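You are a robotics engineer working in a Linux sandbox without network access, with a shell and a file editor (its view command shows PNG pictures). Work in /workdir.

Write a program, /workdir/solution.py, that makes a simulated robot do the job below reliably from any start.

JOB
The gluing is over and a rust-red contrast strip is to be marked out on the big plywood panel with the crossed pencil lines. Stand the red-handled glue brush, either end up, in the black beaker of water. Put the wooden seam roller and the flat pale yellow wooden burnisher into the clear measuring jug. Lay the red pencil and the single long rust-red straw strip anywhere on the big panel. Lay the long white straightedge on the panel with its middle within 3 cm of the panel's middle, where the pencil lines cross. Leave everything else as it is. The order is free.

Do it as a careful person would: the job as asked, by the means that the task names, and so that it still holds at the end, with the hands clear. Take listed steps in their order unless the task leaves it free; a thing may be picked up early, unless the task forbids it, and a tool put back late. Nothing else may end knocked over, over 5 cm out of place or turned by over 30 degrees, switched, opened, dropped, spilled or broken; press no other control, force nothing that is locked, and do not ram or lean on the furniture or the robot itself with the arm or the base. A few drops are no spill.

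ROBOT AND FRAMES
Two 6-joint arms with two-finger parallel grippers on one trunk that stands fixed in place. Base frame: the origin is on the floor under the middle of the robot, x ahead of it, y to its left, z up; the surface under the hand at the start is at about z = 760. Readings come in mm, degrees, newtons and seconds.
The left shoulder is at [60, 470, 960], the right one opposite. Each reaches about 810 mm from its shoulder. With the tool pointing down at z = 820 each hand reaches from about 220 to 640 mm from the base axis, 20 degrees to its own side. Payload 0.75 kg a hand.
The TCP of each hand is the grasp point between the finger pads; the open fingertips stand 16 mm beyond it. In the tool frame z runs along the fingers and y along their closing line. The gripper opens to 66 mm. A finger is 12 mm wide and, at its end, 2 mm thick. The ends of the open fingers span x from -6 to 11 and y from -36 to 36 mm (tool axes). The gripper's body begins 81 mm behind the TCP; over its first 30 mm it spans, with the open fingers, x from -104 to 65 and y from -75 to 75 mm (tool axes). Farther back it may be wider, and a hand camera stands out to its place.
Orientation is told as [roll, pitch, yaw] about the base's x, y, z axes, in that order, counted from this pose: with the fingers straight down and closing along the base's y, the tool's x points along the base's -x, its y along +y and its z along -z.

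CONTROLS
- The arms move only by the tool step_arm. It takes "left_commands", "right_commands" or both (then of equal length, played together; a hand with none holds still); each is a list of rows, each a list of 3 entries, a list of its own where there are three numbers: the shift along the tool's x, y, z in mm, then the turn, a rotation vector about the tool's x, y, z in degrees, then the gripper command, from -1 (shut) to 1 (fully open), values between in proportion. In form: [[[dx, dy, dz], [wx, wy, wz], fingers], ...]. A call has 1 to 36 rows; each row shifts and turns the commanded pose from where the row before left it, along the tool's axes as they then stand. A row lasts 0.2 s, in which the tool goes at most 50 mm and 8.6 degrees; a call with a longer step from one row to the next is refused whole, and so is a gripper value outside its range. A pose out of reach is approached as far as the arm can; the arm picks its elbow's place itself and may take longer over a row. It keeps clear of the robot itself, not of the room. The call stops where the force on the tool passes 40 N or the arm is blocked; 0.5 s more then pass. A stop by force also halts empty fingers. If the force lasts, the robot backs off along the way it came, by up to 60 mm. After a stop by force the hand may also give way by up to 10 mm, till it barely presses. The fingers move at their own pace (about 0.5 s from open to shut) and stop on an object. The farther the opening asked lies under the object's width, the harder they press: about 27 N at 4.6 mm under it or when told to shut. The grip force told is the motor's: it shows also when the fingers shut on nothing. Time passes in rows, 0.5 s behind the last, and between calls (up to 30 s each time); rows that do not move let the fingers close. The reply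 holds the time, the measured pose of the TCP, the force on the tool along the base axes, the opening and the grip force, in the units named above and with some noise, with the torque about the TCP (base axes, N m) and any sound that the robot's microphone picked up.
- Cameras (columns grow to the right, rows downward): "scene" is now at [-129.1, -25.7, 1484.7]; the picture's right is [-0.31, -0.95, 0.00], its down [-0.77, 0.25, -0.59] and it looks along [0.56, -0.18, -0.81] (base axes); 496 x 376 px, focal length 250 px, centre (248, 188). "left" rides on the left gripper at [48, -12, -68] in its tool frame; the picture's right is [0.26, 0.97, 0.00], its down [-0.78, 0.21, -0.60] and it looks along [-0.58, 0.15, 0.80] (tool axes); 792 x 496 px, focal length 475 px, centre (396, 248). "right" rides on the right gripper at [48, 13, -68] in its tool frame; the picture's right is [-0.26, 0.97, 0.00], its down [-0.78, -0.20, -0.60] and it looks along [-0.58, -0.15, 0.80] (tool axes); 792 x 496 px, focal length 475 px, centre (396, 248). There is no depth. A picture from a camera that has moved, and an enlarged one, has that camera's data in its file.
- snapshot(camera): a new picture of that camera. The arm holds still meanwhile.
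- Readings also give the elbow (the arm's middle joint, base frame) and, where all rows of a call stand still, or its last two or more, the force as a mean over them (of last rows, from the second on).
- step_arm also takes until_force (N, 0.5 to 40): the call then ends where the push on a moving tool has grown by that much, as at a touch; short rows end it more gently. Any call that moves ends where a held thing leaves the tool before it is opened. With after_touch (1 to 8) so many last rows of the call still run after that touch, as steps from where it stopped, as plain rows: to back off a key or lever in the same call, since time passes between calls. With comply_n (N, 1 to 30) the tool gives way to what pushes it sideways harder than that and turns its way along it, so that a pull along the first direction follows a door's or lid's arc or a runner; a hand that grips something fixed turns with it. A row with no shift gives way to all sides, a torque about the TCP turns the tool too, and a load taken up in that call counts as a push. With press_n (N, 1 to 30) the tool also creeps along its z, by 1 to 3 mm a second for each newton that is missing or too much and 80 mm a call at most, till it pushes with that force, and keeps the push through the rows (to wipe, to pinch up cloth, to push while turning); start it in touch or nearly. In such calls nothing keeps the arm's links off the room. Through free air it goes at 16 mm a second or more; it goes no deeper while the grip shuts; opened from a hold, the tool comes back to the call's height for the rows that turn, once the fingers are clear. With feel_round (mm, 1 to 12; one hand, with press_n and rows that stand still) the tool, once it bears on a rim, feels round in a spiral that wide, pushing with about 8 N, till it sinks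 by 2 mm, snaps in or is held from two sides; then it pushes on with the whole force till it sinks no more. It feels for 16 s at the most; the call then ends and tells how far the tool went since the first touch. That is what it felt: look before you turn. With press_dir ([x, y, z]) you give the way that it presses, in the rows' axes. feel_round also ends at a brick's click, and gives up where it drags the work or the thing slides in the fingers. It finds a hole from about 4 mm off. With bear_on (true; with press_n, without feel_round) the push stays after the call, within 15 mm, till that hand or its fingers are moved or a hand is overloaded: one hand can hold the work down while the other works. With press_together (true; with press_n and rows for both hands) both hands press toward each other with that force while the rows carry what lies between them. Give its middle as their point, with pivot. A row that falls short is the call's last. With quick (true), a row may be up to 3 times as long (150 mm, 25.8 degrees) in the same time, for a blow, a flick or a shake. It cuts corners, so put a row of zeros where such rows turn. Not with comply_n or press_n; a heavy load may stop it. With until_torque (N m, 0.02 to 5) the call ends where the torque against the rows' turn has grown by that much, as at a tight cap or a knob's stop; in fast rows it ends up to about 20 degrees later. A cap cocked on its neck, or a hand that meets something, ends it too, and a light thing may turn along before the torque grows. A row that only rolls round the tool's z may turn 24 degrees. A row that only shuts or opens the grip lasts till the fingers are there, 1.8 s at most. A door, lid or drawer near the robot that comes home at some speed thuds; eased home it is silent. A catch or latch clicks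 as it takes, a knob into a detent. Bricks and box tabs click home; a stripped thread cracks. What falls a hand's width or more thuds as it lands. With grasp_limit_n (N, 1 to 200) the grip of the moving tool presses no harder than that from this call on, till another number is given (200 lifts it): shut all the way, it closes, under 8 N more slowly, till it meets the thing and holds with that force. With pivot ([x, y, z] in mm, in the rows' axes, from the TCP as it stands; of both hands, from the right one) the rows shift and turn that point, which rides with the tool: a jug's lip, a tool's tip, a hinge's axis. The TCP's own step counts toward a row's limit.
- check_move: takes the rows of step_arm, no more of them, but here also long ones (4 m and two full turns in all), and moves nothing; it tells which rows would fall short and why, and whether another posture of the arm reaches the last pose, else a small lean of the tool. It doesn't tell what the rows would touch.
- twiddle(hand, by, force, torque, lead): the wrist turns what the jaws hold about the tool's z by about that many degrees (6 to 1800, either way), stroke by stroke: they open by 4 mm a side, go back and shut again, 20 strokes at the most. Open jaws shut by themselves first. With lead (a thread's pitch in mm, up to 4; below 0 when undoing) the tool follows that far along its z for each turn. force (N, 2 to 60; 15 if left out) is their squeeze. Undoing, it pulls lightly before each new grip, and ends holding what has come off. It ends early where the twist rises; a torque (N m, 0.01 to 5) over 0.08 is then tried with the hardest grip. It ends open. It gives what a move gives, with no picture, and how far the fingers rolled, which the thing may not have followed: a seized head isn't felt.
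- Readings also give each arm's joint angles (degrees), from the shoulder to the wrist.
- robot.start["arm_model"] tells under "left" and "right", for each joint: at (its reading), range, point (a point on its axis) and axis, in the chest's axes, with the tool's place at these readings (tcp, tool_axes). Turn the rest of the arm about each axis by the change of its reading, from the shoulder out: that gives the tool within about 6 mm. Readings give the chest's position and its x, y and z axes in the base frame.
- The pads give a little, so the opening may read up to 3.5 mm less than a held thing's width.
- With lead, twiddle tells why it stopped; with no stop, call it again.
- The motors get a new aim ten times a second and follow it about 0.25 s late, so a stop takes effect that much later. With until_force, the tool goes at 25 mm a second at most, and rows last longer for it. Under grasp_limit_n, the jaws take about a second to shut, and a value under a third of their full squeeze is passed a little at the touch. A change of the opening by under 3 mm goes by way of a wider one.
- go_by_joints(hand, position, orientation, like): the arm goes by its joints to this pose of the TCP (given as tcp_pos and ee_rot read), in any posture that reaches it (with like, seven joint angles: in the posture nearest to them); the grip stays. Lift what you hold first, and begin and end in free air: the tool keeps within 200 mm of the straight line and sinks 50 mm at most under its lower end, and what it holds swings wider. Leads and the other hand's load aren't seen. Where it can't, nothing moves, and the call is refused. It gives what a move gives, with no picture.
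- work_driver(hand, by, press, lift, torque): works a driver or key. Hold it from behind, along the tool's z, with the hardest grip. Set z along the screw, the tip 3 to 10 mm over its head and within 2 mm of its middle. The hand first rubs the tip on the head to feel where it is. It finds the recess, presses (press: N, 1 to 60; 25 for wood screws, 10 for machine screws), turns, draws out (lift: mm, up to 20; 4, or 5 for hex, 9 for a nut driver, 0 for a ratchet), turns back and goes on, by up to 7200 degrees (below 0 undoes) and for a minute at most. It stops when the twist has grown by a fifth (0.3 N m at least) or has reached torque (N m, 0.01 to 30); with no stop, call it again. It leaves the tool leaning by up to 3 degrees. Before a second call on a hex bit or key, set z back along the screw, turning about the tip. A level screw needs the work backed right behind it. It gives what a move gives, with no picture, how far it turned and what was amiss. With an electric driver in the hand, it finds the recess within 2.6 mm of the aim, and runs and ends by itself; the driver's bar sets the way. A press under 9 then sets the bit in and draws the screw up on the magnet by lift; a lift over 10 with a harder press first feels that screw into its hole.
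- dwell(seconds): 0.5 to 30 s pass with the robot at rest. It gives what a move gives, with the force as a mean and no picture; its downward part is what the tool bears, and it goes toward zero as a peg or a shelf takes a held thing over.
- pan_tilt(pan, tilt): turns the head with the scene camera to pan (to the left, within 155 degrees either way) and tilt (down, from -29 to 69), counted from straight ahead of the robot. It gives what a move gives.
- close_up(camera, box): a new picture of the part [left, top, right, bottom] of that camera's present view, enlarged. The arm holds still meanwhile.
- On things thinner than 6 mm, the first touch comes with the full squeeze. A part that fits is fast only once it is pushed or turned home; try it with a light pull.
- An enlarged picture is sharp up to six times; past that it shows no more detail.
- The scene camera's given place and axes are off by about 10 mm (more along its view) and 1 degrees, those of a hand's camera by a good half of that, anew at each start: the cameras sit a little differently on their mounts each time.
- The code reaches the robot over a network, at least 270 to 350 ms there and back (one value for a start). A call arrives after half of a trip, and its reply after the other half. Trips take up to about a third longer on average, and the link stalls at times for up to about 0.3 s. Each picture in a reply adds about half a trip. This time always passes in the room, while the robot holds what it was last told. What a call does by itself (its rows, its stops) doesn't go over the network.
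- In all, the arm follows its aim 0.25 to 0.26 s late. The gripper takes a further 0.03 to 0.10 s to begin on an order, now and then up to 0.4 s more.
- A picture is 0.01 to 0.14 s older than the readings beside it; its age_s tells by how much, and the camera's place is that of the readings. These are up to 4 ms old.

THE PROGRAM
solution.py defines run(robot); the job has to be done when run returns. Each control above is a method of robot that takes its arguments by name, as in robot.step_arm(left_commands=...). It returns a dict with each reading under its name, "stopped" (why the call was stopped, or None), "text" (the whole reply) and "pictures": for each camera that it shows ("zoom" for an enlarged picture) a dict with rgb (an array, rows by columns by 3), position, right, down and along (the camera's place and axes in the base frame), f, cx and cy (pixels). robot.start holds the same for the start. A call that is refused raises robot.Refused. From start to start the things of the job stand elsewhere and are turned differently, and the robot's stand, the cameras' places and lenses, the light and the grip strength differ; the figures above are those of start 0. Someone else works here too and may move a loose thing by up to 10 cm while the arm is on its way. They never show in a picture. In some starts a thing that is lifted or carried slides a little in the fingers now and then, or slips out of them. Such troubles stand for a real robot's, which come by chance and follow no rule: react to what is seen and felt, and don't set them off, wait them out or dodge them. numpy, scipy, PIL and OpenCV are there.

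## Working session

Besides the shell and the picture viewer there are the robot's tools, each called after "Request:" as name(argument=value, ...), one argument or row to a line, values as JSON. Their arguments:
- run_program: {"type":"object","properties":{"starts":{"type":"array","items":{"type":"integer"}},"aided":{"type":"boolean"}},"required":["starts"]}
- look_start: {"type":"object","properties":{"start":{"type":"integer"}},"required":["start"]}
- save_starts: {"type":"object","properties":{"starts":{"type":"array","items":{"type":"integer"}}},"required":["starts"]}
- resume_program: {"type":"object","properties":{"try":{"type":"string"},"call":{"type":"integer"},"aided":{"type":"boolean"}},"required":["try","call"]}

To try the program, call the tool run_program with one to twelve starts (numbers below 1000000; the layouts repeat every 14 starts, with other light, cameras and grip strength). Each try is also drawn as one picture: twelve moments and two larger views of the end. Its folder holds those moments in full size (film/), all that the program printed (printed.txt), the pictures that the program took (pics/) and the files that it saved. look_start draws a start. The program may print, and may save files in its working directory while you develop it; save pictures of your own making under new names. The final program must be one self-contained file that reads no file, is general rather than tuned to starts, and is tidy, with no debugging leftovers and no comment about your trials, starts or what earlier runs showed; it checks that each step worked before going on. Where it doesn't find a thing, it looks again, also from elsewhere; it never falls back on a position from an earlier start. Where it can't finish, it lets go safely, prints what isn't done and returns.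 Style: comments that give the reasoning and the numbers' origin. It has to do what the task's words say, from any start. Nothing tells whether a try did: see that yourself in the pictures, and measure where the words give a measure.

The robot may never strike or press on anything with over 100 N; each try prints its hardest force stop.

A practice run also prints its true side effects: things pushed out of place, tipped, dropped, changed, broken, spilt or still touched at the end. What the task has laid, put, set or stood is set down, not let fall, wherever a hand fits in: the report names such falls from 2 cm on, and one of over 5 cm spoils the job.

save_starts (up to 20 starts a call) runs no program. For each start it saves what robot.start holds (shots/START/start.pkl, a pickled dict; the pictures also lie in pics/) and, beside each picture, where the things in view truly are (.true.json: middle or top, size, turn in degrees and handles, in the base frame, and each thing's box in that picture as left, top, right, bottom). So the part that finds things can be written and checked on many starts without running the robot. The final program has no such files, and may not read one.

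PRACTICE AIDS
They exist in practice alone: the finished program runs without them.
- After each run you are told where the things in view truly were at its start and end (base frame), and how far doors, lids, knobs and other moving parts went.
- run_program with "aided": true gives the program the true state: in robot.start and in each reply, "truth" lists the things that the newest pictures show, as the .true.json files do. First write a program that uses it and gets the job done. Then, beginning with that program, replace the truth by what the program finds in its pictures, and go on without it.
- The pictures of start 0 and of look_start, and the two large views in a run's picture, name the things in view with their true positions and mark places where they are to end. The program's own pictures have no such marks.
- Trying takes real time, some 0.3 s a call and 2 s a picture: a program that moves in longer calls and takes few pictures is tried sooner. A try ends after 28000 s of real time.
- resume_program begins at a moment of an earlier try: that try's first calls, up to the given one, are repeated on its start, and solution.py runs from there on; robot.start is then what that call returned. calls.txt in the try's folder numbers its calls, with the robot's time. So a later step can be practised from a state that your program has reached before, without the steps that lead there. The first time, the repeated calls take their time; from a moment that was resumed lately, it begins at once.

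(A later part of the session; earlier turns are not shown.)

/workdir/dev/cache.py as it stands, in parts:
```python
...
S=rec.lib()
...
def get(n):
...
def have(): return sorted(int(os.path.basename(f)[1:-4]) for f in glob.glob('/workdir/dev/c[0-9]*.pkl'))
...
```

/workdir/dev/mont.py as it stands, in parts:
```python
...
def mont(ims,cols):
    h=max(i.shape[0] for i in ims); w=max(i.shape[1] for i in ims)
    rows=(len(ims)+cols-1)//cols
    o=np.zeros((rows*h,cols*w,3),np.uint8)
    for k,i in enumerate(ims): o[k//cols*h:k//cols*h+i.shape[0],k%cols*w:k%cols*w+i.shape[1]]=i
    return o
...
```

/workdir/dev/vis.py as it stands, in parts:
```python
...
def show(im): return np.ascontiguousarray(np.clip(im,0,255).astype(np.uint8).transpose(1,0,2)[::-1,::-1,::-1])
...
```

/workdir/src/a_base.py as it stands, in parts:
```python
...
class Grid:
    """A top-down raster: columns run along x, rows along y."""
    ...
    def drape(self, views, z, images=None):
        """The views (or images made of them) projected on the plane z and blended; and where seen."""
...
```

```bash
cd /workdir; cat src/d_things.py
```

```text
# ---------------------------------------------------------------- finding the things

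def tints(rgb):
    """How much each pixel has of each colour. Hue and saturation withstand shade and exposure."""
    r, g, b = blur(rgb, 0.6).transpose(2, 0, 1)
    hue = (g - b) / np.maximum(r - b, 1)       # 0 is red and 1 yellow; the plywood is at 0.37
    saturation = (r - b) / (r + 10)            # the plywood's is 0.2
    lit = ramp(r, 50, 90)
    yellowness = ramp((g - b) / (r + 60), 0.115, 0.155) * lit      # shadows on the plywood stay under this
    return {'red': ramp(hue, 0.21, 0.15) * ramp(saturation, 0.25, 0.45) * lit,
            'rust': ramp(hue, 0.12, 0.19) * ramp(hue, 0.40, 0.33) * ramp(saturation, 0.28, 0.45) * lit,
            'beech': ramp(hue, 0.36, 0.44) * ramp(hue, 0.70, 0.60) * yellowness,
            'yellow': ramp(hue, 0.47, 0.57) * yellowness,
            'white': ramp(saturation, 0.12, 0.06) * ramp(saturation, -0.2, -0.12) * ramp(r, 110, 150)}


class Kind:
    """A long thing. Outlines are pairs of (mm along it from its middle, half width there)."""

    def __init__(self, name, thickness, flank, hold, outline, **coloured):
        self.name, self.thickness = name, thickness
        self.hold = hold           # the stretch along it that is good to grip
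        self.flank = flank         # heights of its near and far contour in a slanting view
        self.outline = np.array(outline, float).T
        self.half = self.outline[0, -1]
        self.stations = np.linspace(-self.half, self.half, int(self.half / 4) * 2 + 1)
        # For each colour, points that have it (weight 1) and points round it that do not (-1):
        # rows of place along and across, weight, and the outline's normal along and across.
        self.probes = {}
        for tint, edge in coloured.items():
            along, half = np.array(edge, float).T
            s = np.linspace(along[0] + 1, along[-1] - 1, int(np.clip(np.ptp(along) / 5, 3, 30)))
            w = np.interp(s, along, half)
            points = [(s, side * across, weight, 0, side) for side in (-1, 1)
                      for across, weight in ((0.3 * w, 1), (w - 1.2, 1), (w + 2, -1), (w + 5, -1))]
            points += [(along[end] + way * beyond, np.linspace(-0.6, 0.6, 4) * half[end], weight, way, 0)
                       for end, way in ((0, -1), (-1, 1)) for beyond, weight in ((-2, 1), (2.5, -1))]
            self.probes[tint] = np.concatenate([np.stack(np.broadcast_arrays(*p), 1) for p in points])

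    def half_width(self, s):
        return np.interp(s, *self.outline)


# Sizes as measured in the pictures. The brush runs from handle to bristles, the roller from
# handle to wheel (its wire frame included), the burnisher from its blunt to its pointed end.
BRUSH = Kind('glue brush', 8, (-2.5, 2.5), (-70, 25), [(-91, 3), (-22, 6.2), (30, 4.2), (44, 10), (91, 10.5)],
             red=[(-91, 3), (-22, 6.2), (30, 4.2), (44, 9.3)], yellow=[(67, 10), (91, 10)])
ROLLER = Kind('seam roller', 26, (-4, 4), (-62, 22), [(-76, 8), (-70, 11), (-30, 12), (0, 10.5), (31, 7), (36, 24), (76, 20)],
              beech=[(-76, 8), (-70, 11), (-30, 12), (0, 10.5), (31, 7), (41, 2), (44, 18), (76, 18)])
BURNISHER = Kind('burnisher', 9, (-3, 3), (-62, 50), [(-75, 10.5), (50, 12.7), (68, 8), (75, 2)],
                 yellow=[(-75, 10.5), (50, 12.7), (68, 8), (75, 2)])
PENCIL = Kind('pencil', 7.5, (-1.5, 1.5), (-45, 45), [(-86, 3.8), (86, 3.8)],
              red=[(-63, 3.8), (73, 3.8)], beech=[(73, 3.5), (85, 1.5)])
STRAW = Kind('rust straw', 0.5, (0, 0), (-25, 25), [(-140, 4.5), (140, 4.5)], rust=[(-140, 4.5), (140, 4.5)])
STRAIGHTEDGE = Kind('straightedge', 8, (4, 4), (-60, 60), [(-209, 20), (209, 20)], white=[(-205, 20), (205, 20)])
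KINDS = [ROLLER, BURNISHER, BRUSH, STRAIGHTEDGE, PENCIL, STRAW]
LOOK_ALIKES = [{BRUSH, PENCIL}, {ROLLER, BURNISHER}]
FOUND = 0.5                    # a thing's own outline scores 0.7 to 0.95, chance likenesses under 0.5


class Thing:
    """A thing's pose: its middle, and axes along it, across it and through its thickness."""

    def __init__(self, kind, middle, axes, score=1.0):
        self.kind, self.middle, self.axes, self.score = kind, middle, axes, score

    @property
    def yaw(self):
        return bearing(self.axes[..., 0])

    def at(self, s, across=0.0, up=0.0):
        return spread_out(self.middle, self.axes, xyz(s, across, up))

    def hull(self):
        """Points on its four long edges."""
        s, w = self.kind.stations, self.kind.half_width(self.kind.stations)
        return np.concatenate([self.at(s, a * w, b * self.kind.thickness / 2) for a in (-1, 1) for b in (-1, 1)], -2)


def resting(kind, xy, yaw, panel):
    """The thing as it lies there: on the bench, on the panel, or tipped over the panel's edge."""
    s = kind.stations
    flat = Thing(kind, at_height(xy, 0), rot('z', yaw))
    floor = np.max([panel.floor(flat.at(s, side * 0.5 * kind.half_width(s))) for side in (-1, 1)], 0)
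    # It comes to rest on the line that clears the floor everywhere and holds its middle lowest.
    slopes = np.array(sorted(np.linspace(-0.15, 0.15, 61), key=abs))
    heights = (floor - slopes[:, None] * s).max(1)
    i = np.argmin(heights.round(2))
    return Thing(kind, at_height(xy, heights[i] + kind.thickness / 2), flat.axes @ rot('y', -np.degrees(slopes[i])))


def probe_points(probes, poses, lift=0.0):
    """Where the probes lie for each of a batch of poses (x, y, yaw, z, slope)."""
    x = poses[:, None]
    s, across = probes[:, 0], probes[:, 1]
    xy = x[..., :2] + s[:, None] * unit(x[..., 2]) + across[:, None] * unit(x[..., 2] + 90)
    return at_height(xy, x[..., 3] + s * x[..., 4] + lift)


def refine(thing, views, panel, stereo=False):
    """Fits the outline to the views. With `stereo` they also tell its height and slope."""
    kind = thing.kind
    start = np.r_[thing.middle[:2], thing.yaw, thing.middle[2], thing.axes[2, 0]]
    parts = []
    for view in views:
        for tint, probes in kind.probes.items():
            points = probe_points(probes, start[None])[0]
            seen = view.margin(view.pixel(points)) > 4
            if seen.any():
                view.tints = view.tints or tints(view.rgb)
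                far = (((points - view.place) @ thing.axes)[:, :2] * probes[:, 3:]).sum(1) > 0
                image = blur(view.tints[tint], 0.8 * view.f / length(thing.middle - view.place))
                parts.append((view, probes[seen], np.take(kind.flank, far[seen]), image))
    weight = sum((part[1][:, 2] > 0).sum() for part in parts)
    if weight < 0.4 * sum((probes[:, 2] > 0).sum() for probes in kind.probes.values()):
        return Thing(kind, thing.middle, thing.axes, 0.0)

    def match(poses):
        return sum(sample(image, view.pixel(probe_points(probes, poses, lift))) @ probes[:, 2]
                   for view, probes, lift, image in parts) / weight

    # What the views leave open stays as it was: a shift of 10 mm costs a little of the score.
    scale = np.array([10, 10, 600 / kind.half, 6, 8 / kind.half])
    best = climb(lambda poses: match(poses) - 0.01 * (((poses - start) / scale) ** 2).sum(1),
                 start, 0.35 * scale * [1, 1, 1, stereo, stereo], rounds=12 if stereo else 7, count=120)
    # Only the ends tell the place along it, so that is searched by itself.
    slides = np.arange(-kind.half, kind.half, 1.0)
    poses = best + slides[:, None] * np.r_[unit(best[2]), 0, best[4], 0]
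    scores = match(poses)
    best = poses[np.argmax(ndimage.gaussian_filter1d(scores, 2) - 0.03 * np.abs(slides) / kind.half)]
    if stereo:
        found = Thing(kind, best[[0, 1, 3]], rot('z', best[2]) @ rot('y', -np.degrees(best[4])))
    else:
        found = resting(kind, best[:2], best[2], panel)
    found.score = scores.max()
    return found


def find_things(views, panel, kinds=KINDS):
    """The things that show in views taken from one place, by kind."""
    grid = Grid((BENCH_EDGE, BENCH_LOW[1]), BENCH_HIGH, 1.5)
    maps = tints(grid.drape(views, PANEL + 2)[0])
    matches = []
    for kind in kinds:
        # Any pixel of the main colour may be the middle, with the thing running as the edges there do.
        image = maps[next(iter(kind.probes))]
        gy, gx = np.gradient(blur(image, 1.5))
        grain = np.degrees(np.arctan2(blur(2 * gx * gy, 14), blur(gx * gx - gy * gy, 14))) / 2 + 90
        cells = np.argwhere((image > 0.5) & (grid.xy[..., 0] > BENCH_EDGE + 30))
        cells = tuple(cells[::len(cells) // 4000 + 1].T)
        if len(cells[0]) == 0:
            continue
        poses = np.concatenate([np.c_[grid.xy[cells], grain[cells] + flip, np.zeros((len(cells[0]), 2))]
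                                for flip in (0, 180)])
        scores = sum(sample(maps[tint], grid.cell(probe_points(probes, poses))) @ probes[:, 2]
                     for tint, probes in kind.probes.items())
        for _ in range(4):
            x = poses[np.argmax(scores)]
            scores[(length(poses[:, :2] - x[:2]) < 0.7 * kind.half) & (np.abs(wrap(poses[:, 2] - x[2])) < 20)] = -np.inf
            match = refine(resting(kind, x[:2], x[2], panel), views, panel)
            if match.score > 0.3:       # once more, as its height is known only once its place is
                matches.append(refine(match, views, panel))
    found = {}
    for match in sorted(matches, key=lambda thing: -thing.score):
        taken = any({match.kind, kind} in LOOK_ALIKES and abs(wrap(match.yaw - other.yaw, 180)) < 10
                    and (np.abs((match.middle - other.middle) @ other.axes)[:2] < (80, 6)).all()
                    for kind, other in found.items())
        if match.score > FOUND and match.kind not in found and not taken:
            found[match.kind] = match
    return found


class Vessel:
    """A round vessel: inner radius at its floor and rim, and the circles (z, radius) that show."""

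    def __init__(self, name, floor, rim, radii, circles, handle=None):
        self.name, self.floor, self.rim, self.radii = name, floor, rim, radii
        self.circles, self.handle = circles, handle
        self.xy, self.handle_ways, self.contents = None, [], np.zeros((0, 3))

    def radius(self, z):
        return np.interp(z, (self.floor, self.rim), self.radii)

    def find(self, viewpoints, low=BENCH_LOW, high=BENCH_HIGH):
        """Its place and how well its circles show; `viewpoints` holds a list of views for each."""
        grid = Grid(np.array(low) - 70, np.array(high) + 70, 1.5)
        total = 0.0
        for views in viewpoints:
            for z, radius in self.circles:
                rgb, seen = grid.drape(views, z)
                # Both vessels are colourless and dim, which the round rolls of tape are not.
                plain = ~grow(~seen | (np.ptp(rgb, axis=2) > 0.2 * rgb.max(2) + 14) | (rgb.mean(2) > 190), 2)
                gy, gx = np.gradient(blur(np.log(rgb.mean(2) + 10), 0.7))
                edge = (gx + 1j * gy) ** 2
                edge = edge / (np.abs(edge) + 0.025 ** 2) * plain       # strong edges count no more than fair ones
                reach = int(radius / grid.step) + 3
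                y, x = np.mgrid[-reach:reach + 1, -reach:reach + 1]
                ring = np.exp(-(np.hypot(x, y) - radius / grid.step) ** 2 / 1.5)
                ring = ring / ring.sum() * np.exp(2j * np.arctan2(y, x))
                for part in (np.real, np.imag):
                    total = total + cv2.filter2D(part(edge).astype(np.float32), -1, part(ring).astype(np.float32),
                                                 borderType=cv2.BORDER_CONSTANT)
        peak = np.array(cv2.minMaxLoc(total)[3])
        near = np.clip(total - 0.8 * total.max(), 0, None) * (length(grid.xy - grid.place(peak)) < 5)
        return np.tensordot(near, grid.xy, 2) / (near.sum() + 1e-9), total.max() / len(self.circles) / len(viewpoints)

    def handle_line(self, way, across):
        """Points along the handle, if it points to the bearing `way`."""
        z, r = np.array(self.handle, float).T
        way = np.asarray(way)[..., None]
        return at_height(self.xy + r[:, None] * unit(way) + across * unit(way + 90), z)

    def find_handle(self, views):
        """The bearings at which the clear handle's two edges, 22 apart, show best."""
        ways = np.arange(0, 360, 3)
        total, weight = np.zeros(len(ways)), np.full(len(ways), 3.0)
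        for view in views:
            pixels = view.pixel(np.array([self.handle_line(ways, across) for across in (-13.5, -8.5, 0, 8.5, 13.5)]))
            level = sample(np.log(blur(view.rgb.mean(2), 0.7) + 10), pixels)
            seen = (view.margin(pixels) > 2).all(0)
            # It veils what is behind it, so that it shows lighter than the bench on both its sides.
            lighter = np.minimum(level[1:3].min(0) - level[0], level[2:4].min(0) - level[4])
            total += (lighter.clip(0, 0.06) * seen).sum(1)
            weight += seen.sum(1)
        scores = total / weight
        self.top = np.sort(scores)[::-1][[0,5,10]]
        return ways[scores >= 0.65 * scores.max()]


# Sizes as measured in the pictures; the handle as (z, distance from the jug's axis).
JUG = Vessel('jug', TABLE + 7, TABLE + 145, (45, 56.5), [(905, 59.5), (760, 50), (760, 39.5)],
             handle=[(894, 64), (895, 70), (895, 77), (893, 84), (888, 90), (880, 94), (870, 96), (858, 96),
                     (846, 96), (834, 96), (822, 95), (810, 94)])
BEAKER = Vessel('beaker', TABLE + 4, TABLE + 85, (26, 33), [(844, 35), (809, 31), (762, 29)])
```

```bash
cd /workdir; cat src/e_space.py src/f_plan.py
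```

```text
# ---------------------------------------------------------------- what is in the way

def foreground(view, panel):
    """Pixels that show neither the bare dark bench nor bare plywood."""
    r, g, b = blur(view.rgb, 0.8).transpose(2, 0, 1)
    top = np.maximum(r, b)
    inset = panel.inset(along_ray(view.place, view.ray(np.stack(np.indices(r.shape)[::-1], -1)), PANEL))
    bench = (inset < 8) & ((top < 45) | (top < 125) & (np.abs(r - b) < 0.25 * top + 8))
    plywood = (inset > -12) & (r - b > 0.05 * r) & (g - b < 0.135 * (r + 60)) & (r - g < 0.3 * r + 10)
    return ~(bench | plywood)


def find_clutter(views, hand_views, panel, things, vessels):
    """Points on everything else that stands or lies on the bench.

    Such things fill all the space that the pictures leave them: a place is free once any
    camera sees bare bench or plywood through it.
    """
    masks = []
    for view in views:
        mask = foreground(view, panel).astype(np.uint8)
        for thing in things:
            for piece in np.array_split(thing.hull().reshape(4, -1, 3), 4, axis=1):
                outline = cv2.convexHull(np.rint(view.pixel(piece.reshape(-1, 3))).astype(np.int32))
                cv2.fillConvexPoly(mask, outline, 0)
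                cv2.polylines(mask, [outline], True, 0, 11)
        masks.append(mask)
    judges = list(zip(views, masks)) + [(view, foreground(view, panel).astype(np.uint8)) for view in hand_views]
    grid = Grid((BENCH_EDGE + 30, BENCH_LOW[1]), BENCH_HIGH, 3)
    floor = panel.floor(grid.xy)
    taken = grid.drape(views, floor, masks)[0][..., 0] > 0.5
    for vessel in vessels:
        taken &= length(grid.xy - vessel.xy) > vessel.radii[1] + 8
    taken = ndimage.binary_opening(taken, np.ones((2, 1))) | ndimage.binary_opening(taken, np.ones((1, 2)))
    solid = [taken]
    generous = [(view, grow(mask, 1)) for view, mask in judges]
    for height in np.arange(7, 260, 6):
        taken = taken.copy()
        points = at_height(grid.xy[taken], floor[taken] + height)
        stays = np.ones(len(points), bool)
        for view, mask in generous:
            pixels = view.pixel(points)
            seen = view.margin(pixels) > 2
            stays[seen] &= mask[tuple(np.rint(pixels[seen]).astype(int).T[::-1])]
        taken[taken] = stays
        solid.append(taken)
    solid = np.array(solid)
    solid[0] &= grow(solid[1], 1) | (panel.inset(grid.xy) > 3)      # on the bench, mere glare has no height
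    posts = []
    blobs, count = ndimage.label(grow(solid[7], 5))
    for blob in range(1, count + 1):
        cells = (blobs == blob) & solid[7]
        post = fit_post(grid.xy[cells].mean(0), judges) if cells.sum() > 60 else None
        if post is not None:
            xy, radius, top = post
            # What the hull has behind it, as the scene camera sees it, was only its shadow.
            away = unit(bearing(xy - views[0].place[:2]))
            behind = np.clip((grid.xy - xy) @ away, 0, top - TABLE + 10)
            solid &= length(grid.xy - xy - behind[..., None] * away) > radius + 15
            rings = [(z, radius) for z in np.arange(top, TABLE, -9)] + [(top, radius * k) for k in (0.2, 0.5, 0.8)]
            posts += [at_height(xy + r * unit(np.arange(0, 360, 9)), z) for z, r in rings]
    level, row, column = np.nonzero(solid & ~ndimage.binary_erosion(solid))
    return np.concatenate(posts + [thin_out(at_height(grid.xy[row, column], floor[row, column] + 1 + 6 * level), 7)])


def fit_post(xy, judges):
    """Middle, radius and top of an upright round thing such as a stack of tape, if one fits the masks."""
    # Its contour: the far half of its top, its two sides, and the near half of its foot.
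    angles = np.r_[np.linspace(-80, 80, 12), [-95] * 5, [95] * 5, np.linspace(110, 250, 8)]
    heights = np.r_[[1] * 12, np.tile(np.linspace(0.1, 0.9, 5), 2), [0] * 8]
    judges = [(view, blur(mask, 2)) for view, mask in judges if length(view.place[:2] - xy) > 110]

    def match(x):
        total, weight = 0.0, 20.0
        for view, mask in judges:
            out = unit(bearing(x[:, :2] - view.place[:2])[:, None] + angles)
            inner, outer = (view.pixel(at_height(x[:, None, :2] + (x[:, 2, None, None] + step) * out,
                                                 TABLE + heights * x[:, 3:])) for step in (-4, 4))
            seen = np.minimum(view.margin(inner), view.margin(outer)) > 2
            total += ((sample(mask, inner) - sample(mask, outer)) * seen).sum(1)
            weight += seen.sum(1)
        return total / weight

    x = search(match, np.r_[xy - 45, 25, 40], np.r_[xy + 25, 65, 180], count=1000, restarts=2)
    taller = np.array([np.r_[x[:3], height] for height in range(40, 200, 2)])
    x = climb(match, taller[np.argmax(match(taller))], [2, 2, 1, 3], 5, 100)
    return (x[:2], x[2], TABLE + x[3]) if match(x[None])[0] > 0.4 else None


def thin_out(points, spacing):
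    return points[np.unique(np.floor(points / spacing), axis=0, return_index=True)[1]]


def vessel_points(vessel):
    rings = [(z, vessel.radius(z) + 1.5) for z in vessel.rim - np.array([0, 10, 25, 45, 65, 80])]
    rings += [(z, vessel.radius(z) + 1.5) for z in np.arange(TABLE + 3, vessel.rim - 85, 20)]
    if vessel.skirt:
        rings += [(vessel.rim - 12, 78), (vessel.rim - 18, vessel.skirt - 5), (vessel.rim - 50, vessel.skirt)]
    return np.concatenate([at_height(vessel.xy + r * unit(np.arange(0, 360, 8)), z) for z, r in rings])


def find_contents(vessel, views):
    """Points in and above a vessel that every view shows in the colour of wood or red paint."""
    z, x, y = np.mgrid[vessel.floor + 2:vessel.floor + 185:4, -92:93:4, -92:93:4]
    inside = np.hypot(x, y) < vessel.radius(z) + 0.7 * np.maximum(z - vessel.rim, 0) * (vessel is BEAKER)
    points = xyz(x + vessel.xy[0], y + vessel.xy[1], z)[inside]
    shown, denied = np.zeros(len(points), int), np.zeros(len(points), bool)
    for view in views:
        colours = tints(view.rgb)
        coloured = colours['red'] if vessel is BEAKER else colours['beech'] + colours['yellow']
        pixels = view.pixel(points)
        seen, match = view.margin(pixels) > 2, sample(coloured, pixels[None])[0] > 0.3
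        shown += seen & match
        denied |= seen & ~match
    return points[(shown >= 2) & ~denied]


# The hand as boxes (lowest and highest corner, tool axes), measured in the pictures and within
# the given bounds: the fingers' rail, the hand camera, the second camera's housing, the wrist.
HAND_BOXES = np.array([[(-32, -75, -115), (32, 75, -81)], [(25, 0, -110), (70, 30, -66)],
                       [(-104, -25, -160), (-30, 25, -97)], [(-33, -33, -235), (33, 33, -115)]], float)
HAND_CORNERS = np.array([[box[i, 0], box[j, 1], box[k, 2]] for box in HAND_BOXES for i, j, k in np.ndindex(2, 2, 2)])
FAR = 40.0                     # more room than this makes no difference


def fingertips(opening):
    """Corners of the fingers' ends, which are 12 wide and stand 2.5 off the tool's axis."""
    return np.stack([xyz(x, side * (opening / 2 + 1.5), TIP) for x in (-3.5, 8.5) for side in (-1, 1)], -2)


class Space:
    """Tells how much room, in mm, batches of poses leave to a cloud of obstacle points."""

    def __init__(self, arm, panel, points):
        self.arm, self.panel, self.points = arm, panel, points

    def around(self, place, radius):
        """The same space, with only what is near; this makes searches quick."""
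        return Space(self.arm, self.panel, self.points[length(self.points[:, :2] - place[:2]) < radius])

    def seen_from(self, p, R):
        return back(R).astype(np.float32) @ (self.points.T - p[..., None]).astype(np.float32)

    def hand_room(self, p, R, inner, outer):
        """For the hand with its fingers anywhere between two openings; the tips may touch the floor."""
        x, y, z = np.moveaxis(self.seen_from(p, R), -2, 0)
        inner, outer = np.float32(inner)[..., None] / 2, np.float32(outer)[..., None] / 2
        flare = np.clip((TIP - z) / 71, 0, 1)      # to 44 wide and 33 thick, 71 above the tip
        room = np.maximum.reduce([np.abs(x - 2.5 * (1 - flare)) - 6.5 - 15.5 * flare, inner - np.abs(y),
                                  np.abs(y) - outer - 3 - 30 * flare, z - TIP, -81 - z])
        for low, high in HAND_BOXES.tolist():
            room = np.minimum(room, np.maximum.reduce([np.abs(v - (a + b) / 2) - (b - a) / 2
                                                       for v, a, b in zip((x, y, z), low, high)]))
        corners = spread_out(p, R, HAND_CORNERS)
        return np.minimum(room.min(-1, initial=FAR), (corners[..., 2] - self.panel.floor(corners)).min(-1) - 4)

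    def arm_room(self, q):
        """For the forearm, 38 in radius, and for the joints' ranges (a degree counting as 3 mm)."""
        elbow, wrist = forward(q + self.arm.errors[:6])[2:]
        tall = self.points[self.points[:, 2] > TABLE + 70][::3] - self.arm.errors[12:15]
        room = 3 * leeway(q) + 6
        for share in (0, 0.15, 0.3, 0.5):
            place = wrist + share * (elbow - wrist)
            room = np.minimum(room, length(tall - place[..., None, :]).min(-1, initial=99) - 42)
        return np.minimum(room, FAR)

    def thing_room(self, thing):
        s, across, up = np.moveaxis(self.seen_from(thing.middle, thing.axes), -2, 0)
        kind = thing.kind
        return np.maximum.reduce([np.abs(s) - kind.half, np.abs(across) - kind.half_width(s),
                                  np.abs(up) - kind.thickness / 2]).min(-1, initial=FAR)

    def route(self, goal, grasp=None):
        """Joint stations from where the arm is to `goal`, as direct as leaves room."""
        arm = self.arm
        start = arm.q

        def room_at(q):
            p, R = arm.true_pose(q)
            room = np.minimum(self.hand_room(p, R, 0, arm.opening), self.arm_room(q) + 15)
            lows = spread_out(p, R, fingertips(arm.opening))
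            if grasp:
                load = grasp.load(p, R)
                room, lows = np.minimum(room, self.thing_room(load)), np.concatenate([lows, load.hull()], -2)
            return np.minimum(room, lows[..., 2].min(-1) - PANEL)

        def raised(q, rise, draw):
            p, R = arm.true_pose(q)
            return arm.joints(p + rise * UP + draw * at_height(unit(bearing(SHOULDER - p)), 0), R)

        choices = [[]]
        for rise in (50, 100, 160, 230):
            for draw in (0, rise / 2):
                first, middle, last = (raised(q, rise, draw) for q in (start, (start + goal) / 2, goal))
                choices += [[middle], [first], [last], [first, last], [first, middle, last]]
        needed = min(25, room_at(np.array([start, goal])).min() - 3)
        best = (-np.inf, None)
        for vias in choices:
            stations = [start] + vias + [goal]
            path = np.array([q for a, b in zip(stations, stations[1:]) for q in arm.swing_path(a, b, 15)])
            room = room_at(path).min()
            if room >= needed:
                return stations[1:]
            best = max(best, (room, stations[1:]), key=lambda pair: pair[0])
        if best[0] < 5:
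            raise Setback('there is no free way for the arm')
        return best[1]

# ---------------------------------------------------------------- plans

SLACK = 8.0                    # between each open finger and the thing, on the way down
LET_GO = 4.0                   # and when letting go
HOVER = 45.0                   # height above a grasp or a laying place from which the hand comes straight down
ENOUGH, LEAST = 10.0, 3.0      # room that plans strive for, and the least they accept (the hand is true to 2 mm)


class Grasp:
    """The fingers across a thing at `s` along it, their tips leaning by `lean` toward its far end."""

    def __init__(self, thing, s, lean, flip, panel):
        self.kind, self.settings = thing.kind, (s, lean, flip)
        self.width = 2 * np.maximum(self.kind.half_width(s - 6), self.kind.half_width(s + 6))
        self.opening = np.minimum(self.width + 2 * SLACK, FULL_OPENING)
        # The tool's axes and TCP in the thing's frame. The tips go down past its underside as far
        # as the floor lets them, but stay 1.5 mm above that, so as to leave any straw there alone.
        self.axes = pointing(180 * (np.asarray(flip) > 0), lean, 0)
        depth = min(self.kind.thickness / 2 + 3, 11)
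        self.place = xyz(s, 0, 6 * np.abs(np.sin(np.radians(lean))) - depth) - self.axes @ [2.5, 0, TIP]
        tips = spread_out(*self.tool(thing), np.concatenate([fingertips(self.width), fingertips(self.opening)], -2))
        floor = np.where(panel.inset(tips) > -4, PANEL, TABLE)
        rise = np.maximum(floor + 1.5 - tips[..., 2], 0).max(-1)
        self.place = self.place + rise[..., None] * UP
        self.bite = depth - rise + self.kind.thickness / 2      # how far the tips reach below its top

    def tool(self, thing):
        return thing.middle + turned(thing.axes, self.place), thing.axes @ self.axes

    def load(self, p, R):
        axes = R @ back(self.axes)
        return Thing(self.kind, p - turned(axes, self.place), axes)

    def room(self, space, thing, opening, rise=HOVER):
        """For hand and arm at this grasp of the thing, and on the way straight up from it."""
        p, R = self.tool(thing)
        rooms = [space.hand_room(p + z * UP, R, self.width, opening) for z in (0, 20)]
        rooms += [space.arm_room(space.arm.joints(p + z * UP, R)) for z in (0, rise)]
        return np.minimum.reduce(rooms)

    def picking_room(self, space, thing):
        bite = ENOUGH + 3 * (self.bite - 0.75 * self.kind.thickness + 1.5)
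        return np.minimum(self.room(space, thing, self.opening), bite)


def merit(*rooms):
    """The tightest spot decides; the others count a little, so that the search can make headway."""
    rooms = np.minimum(np.broadcast_arrays(*rooms), ENOUGH + 4)
    return np.minimum(rooms.min(0), ENOUGH) + 0.2 * rooms.mean(0)


class Plan:
    def __init__(self, thing, grasp, goal, room):
        self.thing, self.grasp, self.goal, self.room = thing, grasp, goal, room


def plan_laying(space, thing, middle=None, then=None):
    """To a free place on the panel, or to `middle`; there the grasp settings `then` must be possible."""
    kind, panel = thing.kind, space.panel
    here, there = space.around(thing.middle, 270), space.around(panel.middle, 330)
    reach = 0 if middle is not None else 170
    middle = panel.middle if middle is None else middle

    def build(x):
        s, lean, flip, dx, dy, yaw = x.T
        grasp = Grasp(thing, s, lean, flip, panel)
        goal = Thing(kind, xyz(middle[0] + dx, middle[1] + dy, PANEL + kind.thickness / 2), rot('z', thing.yaw + yaw))
        # A laid thing is given more room than the hand, as it may shift when it is let go.
        inset, free = panel.inset(goal.hull()).min(-1), there.thing_room(goal)
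        rooms = [grasp.picking_room(here, thing), grasp.room(there, goal, grasp.width + 2 * LET_GO), free / 2]
        if reach:
            rooms.append(inset / 2)
        if then:
            rooms += [Grasp(goal, np.full(np.shape(s), then[0]), np.full(np.shape(s), then[1]), side, panel)
                      .picking_room(there, goal) for side in (-1, 1)][:1]
        # Near the middle and upright is the firmest grasp; a short carry is the safest.
        cost = 0.05 * np.abs(s) + (0.12 if kind is STRAW else 0.03) * np.abs(lean) + 0.004 * np.abs(yaw)
        cost += 0.003 * length(goal.middle - thing.middle) + 0.02 * (np.maximum(-inset, 0) + FAR - free)
        return Plan(thing, grasp, goal, np.minimum.reduce(np.broadcast_arrays(*rooms))), merit(*rooms) - cost

    x = search(lambda x: build(x)[1], [kind.hold[0], -40, -1, -reach, -reach, -180],
               [kind.hold[1], 40, 1, reach, reach, 180], count=6000 if reach else 1500)
    return build(x)[0]


def standing(kind, vessel, down, tilt, toward, spin, foot, aside, gap):
    """A thing with its `down` end (1 or -1) `gap` above the vessel's floor and its top tilted `toward`."""
    # Without spin, the face that lay upward, and the hand with it, looks away from the tilt.
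    axes = rot('z', toward) @ rot('y', tilt) @ rot('z', spin + 90 * (down + 1)) @ rot('y', 90 * down)
    lowest = Thing(kind, np.zeros(3), axes).hull()[..., 2].min(-1)
    middle = turned(rot('z', toward), xyz(foot, aside, 0)) - (kind.half * down)[..., None] * axes[..., 0]
    return Thing(kind, at_height(vessel.xy + middle[..., :2], vessel.floor + gap - lowest), axes)


def plan_standing(space, thing, vessel):
    """Into a vessel: down to its floor and leaning close to its wall, so that it has no way to fall."""
    kind, panel = thing.kind, space.panel
    here, there = space.around(thing.middle, 270), space.around(vessel.xy, 190)
    there = Space(space.arm, panel, there.points[there.points[:, 2] > vessel.floor + 15])
    contents = Space(space.arm, panel, vessel.contents)

    def build(x):
        s, lean, flip, down, tilt, toward, spin, foot, aside, gap = x.T
        down = np.where(down > 0, 1, -1)
        grasp = Grasp(thing, s, lean * down, flip, panel)
        goal = standing(kind, vessel, down, tilt, toward, spin, foot, aside, gap)
        hull = goal.hull()
        wall = np.where(hull[..., 2] < vessel.rim + 3,
                        vessel.radius(hull[..., 2]) - length(hull[..., :2] - vessel.xy), FAR)
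        beside = [contents.thing_room(Thing(kind, goal.middle + z * UP, goal.axes)) for z in (0, 25, 55, 90)]
        rooms = [grasp.picking_room(here, thing), wall.min(-1) + 2, np.minimum.reduce(beside),
                 grasp.room(there, goal, grasp.width + 2 * LET_GO, vessel.rim - vessel.floor + 20)]
        topple = np.where(hull[..., 2] > vessel.rim - 50, wall, FAR).min(-1)
        cost = 0.3 * gap + 0.1 * topple + 0.03 * np.abs(lean)
        if kind is BRUSH:          # bristles down it is steadiest, and the glue on them gets soaked
            cost += 3 * (down < 0)
        if kind is BURNISHER:      # it leans steadily on its flat side only
            cost += 3 * np.abs(np.sin(np.radians(spin)))
        if vessel is JUG and not len(vessel.contents):      # a steep first thing leaves half the floor free
            cost += 0.12 * np.maximum(5 - foot, 0)
        return Plan(thing, grasp, goal, np.minimum.reduce(rooms)), merit(*rooms) - cost

    r = vessel.radii[0]
    x = search(lambda x: build(x)[1], [kind.hold[0], -10, -1, -1, 10, -180, -60, -r + 8, 12 - r, 0],
               [kind.hold[1], 40, 1, 1, 30, 180, 60, 0.4 * r, r - 12, 12], count=6000, restarts=6)
    plan = build(x)[0]
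    plan.x = x
    return plan
```

```bash
cd /workdir; cat dev/p1.py dev/p2.py dev/vis.py dev/mont.py dev/m3.py | head -150; ls dev runs | head -80
```

```text
import sys,time; sys.path.insert(0,'/workdir/dev')
from m3 import *
np.set_printoptions(precision=2,suppress=True,linewidth=170)
def world(n):
    c=get(n); c.F=S.find_things(c.views,c.panel)
    for V in (S.JUG,S.BEAKER): V.xy=V.find([c.views])[0]; V.contents=np.zeros((0,3))
    t=time.time(); c.cl=S.find_clutter(c.views,c.hand,c.panel,c.F.values(),(S.JUG,S.BEAKER)); c.t=time.time()-t
    return c
def space(c,skip): return S.Space(c.arm,c.panel,np.concatenate([c.cl,S.vessel_points(S.JUG),S.vessel_points(S.BEAKER)]+[S.thin_out(t.hull(),5) for k,t in c.F.items() if k not in skip]))
if __name__=='__main__':
  ims=[]
  for n in map(int,sys.argv[1:]):
    c=world(n); print(n,len(c.cl),round(c.t,1),'true tape',tomap(c)[0](tomap(c)[2]+[-44,239]))
    g=S.Grid((260,-720),(860,200),1.0); m=g.drape(c.views,S.PANEL)[0]*.6
    for p in c.cl[np.argsort(c.cl[:,2])]:
        h=p[2]-c.panel.floor(p); col=(0,255,255) if h<4 else cv2.applyColorMap(np.uint8([[min(255,60+h*1.3)]]),cv2.COLORMAP_JET)[0,0][::-1].tolist()
        cv2.circle(m,tuple(g.cell(p).astype(int)),2,col,-1)
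    ims.append(show(m))
  cv2.imwrite('view/a.png',cv2.resize(mont(ims,3),None,fx=.55,fy=.55,interpolation=cv2.INTER_AREA))
from p1 import *
np.set_printoptions(precision=0)
for n in map(int,sys.argv[1:]):
    c=world(n); print('--',n,n%14,[round(float(c.cl[S.length(c.cl[:,:2]-tomap(c)[0](tomap(c)[2]+o))<50][:,2].max())) for o in ([-44,239],[150,-310])],end=' ')
    done=[]
    for k,V in ((S.BURNISHER,S.JUG),(S.ROLLER,S.JUG),(S.BRUSH,S.BEAKER)):
        t=time.time(); P=S.plan_standing(space(c,done+[k]),c.F[k],V); done.append(k)
        p,R=P.grasp.tool(P.goal)
        print(k.name[:3],'room %.0f'%P.room,P.x[[0,1,3,4,6,7,9]],'phi %.0f'%np.degrees(np.arccos(-R[2,2])),end=' | ')
    k=S.STRAIGHTEDGE; P=S.plan_laying(space(c,done+[k]),c.F[k],c.panel.middle)
    print('str room %.0f'%P.room,np.array(P.grasp.settings),'yaw %.0f'%S.wrap(P.goal.yaw,180),'%.1fs'%(time.time()-t))
import numpy as np, cv2
from scipy.optimize import least_squares
from scipy.spatial.transform import Rotation as Rot
TABLE=760.; PANEL=769.
def rv(v): return Rot.from_rotvec(np.radians(v)).as_matrix()
class Cam:
    def __init__(s,pic,pos=None,R=None):
        s.pic=pic; s.rgb=pic['rgb']; s.f=pic['f']; s.c=np.array([pic['cx'],pic['cy']])-0.5
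        s.pos=np.array(pic['position'],float) if pos is None else pos
        s.R=Rot.from_matrix(np.array([pic['right'],pic['down'],pic['along']]).T).as_matrix() if R is None else R
    def moved(s,e): return Cam(s.pic,s.pos+e[:3],rv(e[3:6])@s.R)
    def proj(s,P):
        d=(np.asarray(P,float)-s.pos)@s.R
        return s.c+s.f*d[...,:2]/np.maximum(d[...,2:],1e-3)
    def ray(s,u):
        u=(np.asarray(u,float)-s.c)/s.f
        return np.concatenate([u,np.ones_like(u[...,:1])],-1)@s.R.T
    def hit(s,u,z):
        d=s.ray(u); return s.pos+d*((np.asarray(z)-s.pos[2])/d[...,2])[...,None]
class Grid:
    def __init__(s,lo,hi,res):
        s.lo=np.array(lo,float); s.res=res; n=np.ceil((np.array(hi)-s.lo)/res).astype(int); s.shape=(n[1],n[0])
        s.xy=np.stack(np.meshgrid(np.arange(n[0]),np.arange(n[1])),-1)*res+s.lo
    def px(s,p): return (np.asarray(p)[...,:2]-s.lo)/s.res
    def mm(s,u): return np.asarray(u)*s.res+s.lo
def lay(cam,grid,z,img=None,ok=None):
    P=np.dstack([grid.xy,np.broadcast_to(z,grid.shape)]); u=cam.proj(P).astype(np.float32)
    img=cam.rgb if img is None else img; h,w=img.shape[:2]
    edge=np.minimum(np.minimum(u[...,0],w-1-u[...,0]),np.minimum(u[...,1],h-1-u[...,1]))
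    u=np.clip(u,-5,2000)
    if ok is not None: edge=edge*cv2.remap(ok.astype(np.uint8),u,None,cv2.INTER_NEAREST)
    return cv2.remap(img,u,None,cv2.INTER_LINEAR),edge
def mosaic(cams,grid,z):
    acc=np.zeros(grid.shape+(3,),np.float32); W=np.zeros(grid.shape,np.float32)
    for c in cams:
        im,e=lay(c,grid,z); w=np.clip(e,0,None)**2; acc+=im*w[...,None]; W+=w
    return acc/np.maximum(W,1e-6)[...,None],W>1
def show(im): return np.ascontiguousarray(np.clip(im,0,255).astype(np.uint8).transpose(1,0,2)[::-1,::-1,::-1])
def unit(a): return np.array([np.cos(np.radians(a)),np.sin(np.radians(a))])
def sample(img,u):
    u=np.asarray(u,np.float32); sh=u.shape[:-1]
    o=cv2.remap(img,u.reshape(sh[0],-1,2),None,cv2.INTER_LINEAR,borderMode=cv2.BORDER_REPLICATE); return o.reshape(sh+img.shape[2:])
def panel_edges(cams,c,a,reach=14):
    out=[]
    t=np.arange(-reach,reach,.25)
    for side in range(4):
        n=unit(a+90*side); d=unit(a+90*side+90); h,l=(200,125) if side%2==0 else (125,200)
        P=c+n*h+np.arange(-l+12,l-11,6)[:,None,None]*d+t[:,None]*n
        P=np.dstack([P,np.full(P.shape[:2],PANEL)])
        for k,cam in enumerate(cams):
            u=cam.proj(P); H,W=cam.rgb.shape[:2]
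            ins=((u>2)&(u<[W-3,H-3])).all((1,2))
            v=sample(cam.rgb.astype(np.float32),u)
            for i in np.nonzero(ins)[0]:
                p=v[i].mean(1); top=np.median(p[:12]); r,g,b=v[i,:12].mean(0)
                if top<120 or p[:12].std()>6 or p[-8:].mean()>.45*top or not(.6<b/r<.93): continue
                j=np.argmax(p<.86*top); gr=-np.gradient(p); w=np.clip(gr[max(j-6,0):j+7],0,None)**2
                jj=(w*np.arange(max(j-6,0),j+7)[:len(w)]).sum()/w.sum()
                out.append((k,side,*cam.proj(P[i,0]+(P[i,1]-P[i,0])*jj)))
    return np.array(out)
def fit_panel(cams,c,a):
    e=np.zeros(6); c,a=rough_panel(cams); x=np.array([*c,a,0,0,0.])
    for reach in (30,18,10,8):
        E=panel_edges([k.moved(e) for k in cams],x[:2],x[2],reach)
        D=np.array([cams[int(k)].ray(u) for k,_,*u in E]); side=E[:,1]
        def res(x):
            d=D@rv([x[4],x[5],0]).T; o=cams[0].pos+[0,0,x[3]]
            P=(o+d*((PANEL-o[2])/d[:,2:]))[:,:2]-x[:2]
            return np.r_[(P*unit(x[2]+90*side).T).sum(1)-np.where(side%2==0,200,125),x[3]/(20 if reach<15 else 3),x[4:]/(2 if reach<15 else .2)]
        s=least_squares(res,x,loss='soft_l1',f_scale=.5); x=s.x; e=np.array([0,0,x[3],x[4],x[5],0])
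    return x,e,np.median(abs(s.fun)),np.bincount(side.astype(int))

def rough_panel(cams):
    g=Grid((150,-700),(1000,400),4.); m,ok=mosaic(cams,g,PANEL); r,gr,b=m.transpose(2,0,1)
    s=np.where(m.mean(2)<110,-1.,0).astype(np.float32)*ok; s[(r>150)&(b>.62*r)&(b<.9*r)&(gr-b<(r-b)*.62)]=1
    best=(-1e9,)
    for a in range(0,180,2):
        k=np.zeros((131,131),np.float32)
        for d,v in ((24,-.7),(0,1)):
            cv2.fillConvexPoly(k,np.round(cv2.boxPoints(((65,65),((400+d)/4,(250+d)/4),a))*16).astype(np.int32),v,shift=4)
        _,v,_,u=cv2.minMaxLoc(cv2.filter2D(s,-1,k,borderType=cv2.BORDER_CONSTANT))
        best=max(best,(v,u,a))
    return g.mm(best[1]),best[2]
import cv2,numpy as np,sys
def mont(ims,cols):
    h=max(i.shape[0] for i in ims); w=max(i.shape[1] for i in ims)
    rows=(len(ims)+cols-1)//cols
    o=np.zeros((rows*h,cols*w,3),np.uint8)
    for k,i in enumerate(ims): o[k//cols*h:k//cols*h+i.shape[0],k%cols*w:k%cols*w+i.shape[1]]=i
    return o
if __name__=='__main__':
    out=sys.argv[1]; cols=int(sys.argv[2]); sc=float(sys.argv[3])
    ims=[]
    for f in sys.argv[4:]:
        i=cv2.imread(f); i=cv2.resize(i,None,fx=sc,fy=sc,interpolation=cv2.INTER_AREA if sc<1 else cv2.INTER_CUBIC)
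        cv2.putText(i,f[-28:],(4,14),0,0.45,(0,255,255),1); ims.append(i)
    cv2.imwrite(out,mont(ims,cols))
import sys; sys.path.insert(0,'/workdir/dev')
from cache import *; from vis import show; from mont import mont
import collections
def tomap(c):
    pc=np.array(c.truth['pencilled plywood panel']['centre'][:2])+[1,1]
    Rm=S.rot('z',S.wrap(c.panel.angle-45,180))[:2,:2]
    return (lambda p:(np.asarray(p,float)[...,:2]-pc)@Rm.T+c.panel.middle),S.wrap(c.panel.angle-45,180),pc
if __name__=='__main__':
  st=collections.defaultdict(list); crops=[]
  for n in have():
    c=get(n); f,da,pc=tomap(c); T=c.truth
    def line(name,a,b,z,yaw=None,off=0):
        t=T[name]; y=(t['yaw'] if yaw is None else yaw)+da
        return S.at_height(f(t['centre'])+np.linspace(a,b,15)[:,None]*S.unit(y)+off*S.unit(y+90),z)
    P={'panel':S.at_height(f(pc+np.linspace([110,10],[60,-50],15)),769),'table':S.at_height(f(pc+np.linspace([180,-100],[260,-20],15)),760),
       'burn':line('boxwood burnisher',-50,50,T['boxwood burnisher']['centre'][2]+4),'roller':line('wooden seam roller',-20,55,790,0,-6),
       'brush':line('red glue brush',-10,10,T['red glue brush']['centre'][2]+3),'pencil':line('pencil',-50,50,766),
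       'straw':np.r_[line('rust stock straw',115,135,760,-1.4),line('rust stock straw',-135,-115,760,-1.4)],'edge':line('white straightedge',0,150,777,0),
       'hammer':S.at_height(f(pc+np.linspace([-60,-435],[0,-405],15)),778)}
    for k,p in P.items():
        for kind,vs in (('s',c.views),('h',c.hand)):
            for v in vs:
                u=v.pixel(p); ok=v.margin(u)>3
dev:
__pycache__
c14.pkl
c16.pkl
c17.pkl
c18.pkl
c20.pkl
c22.pkl
c23.pkl
c25.pkl
c27.pkl
c29.pkl
c33.pkl
c35.pkl
c38.pkl
c40.pkl
cache.py
kin.py
m1.py
m10.py
m11.py
m2.py
m3.py
m4.py
m5.py
m6.py
m7.py
m8.py
m9.py
mont.py
mount.py
p1.py
p2.py
p3.py
rec.py
reg0.pkl
reg1.pkl
reg12.pkl
reg3.pkl
summ.py
t0.py
t1.py
t2.py
t3.py
t4.py
t5.py
t6.py
t7.py
vis.py

runs:
002_start11
003_start0
004_start0
005_start0
005_start1
005_start12
005_start3
006_start22
006_start25
006_start29
006_start33
006_start35
006_start38
006_start40
007_start14
007_start16
007_start17
007_start18
007_start20
007_start23
007_start27
```

View /workdir/start0/pics/000_scene.png

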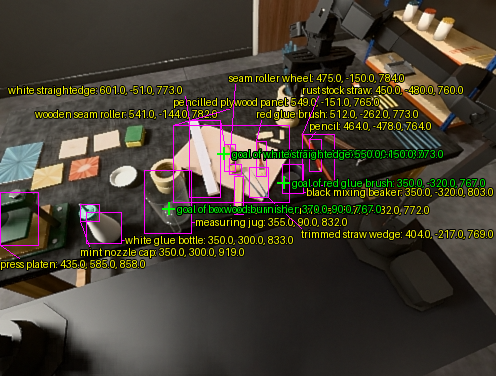

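```bash
cd /workdir; cat > dev/q1.py <<'E'
from m3 import *
ims=[]
for n in sorted(have(),key=lambda n:n%14):
    c=get(n); g=S.Grid(c.panel.middle+(-290,-450),c.panel.middle+(260,340),1.6); m=show(g.drape(c.views,S.PANEL)[0])
    cv2.putText(m,str(n%14),(5,25),0,.8,(0,255,255),2); ims.append(m)
cv2.imwrite('view/a.png',mont(ims,4))
E
python dev/q1.py
```

```text
(no output)
```

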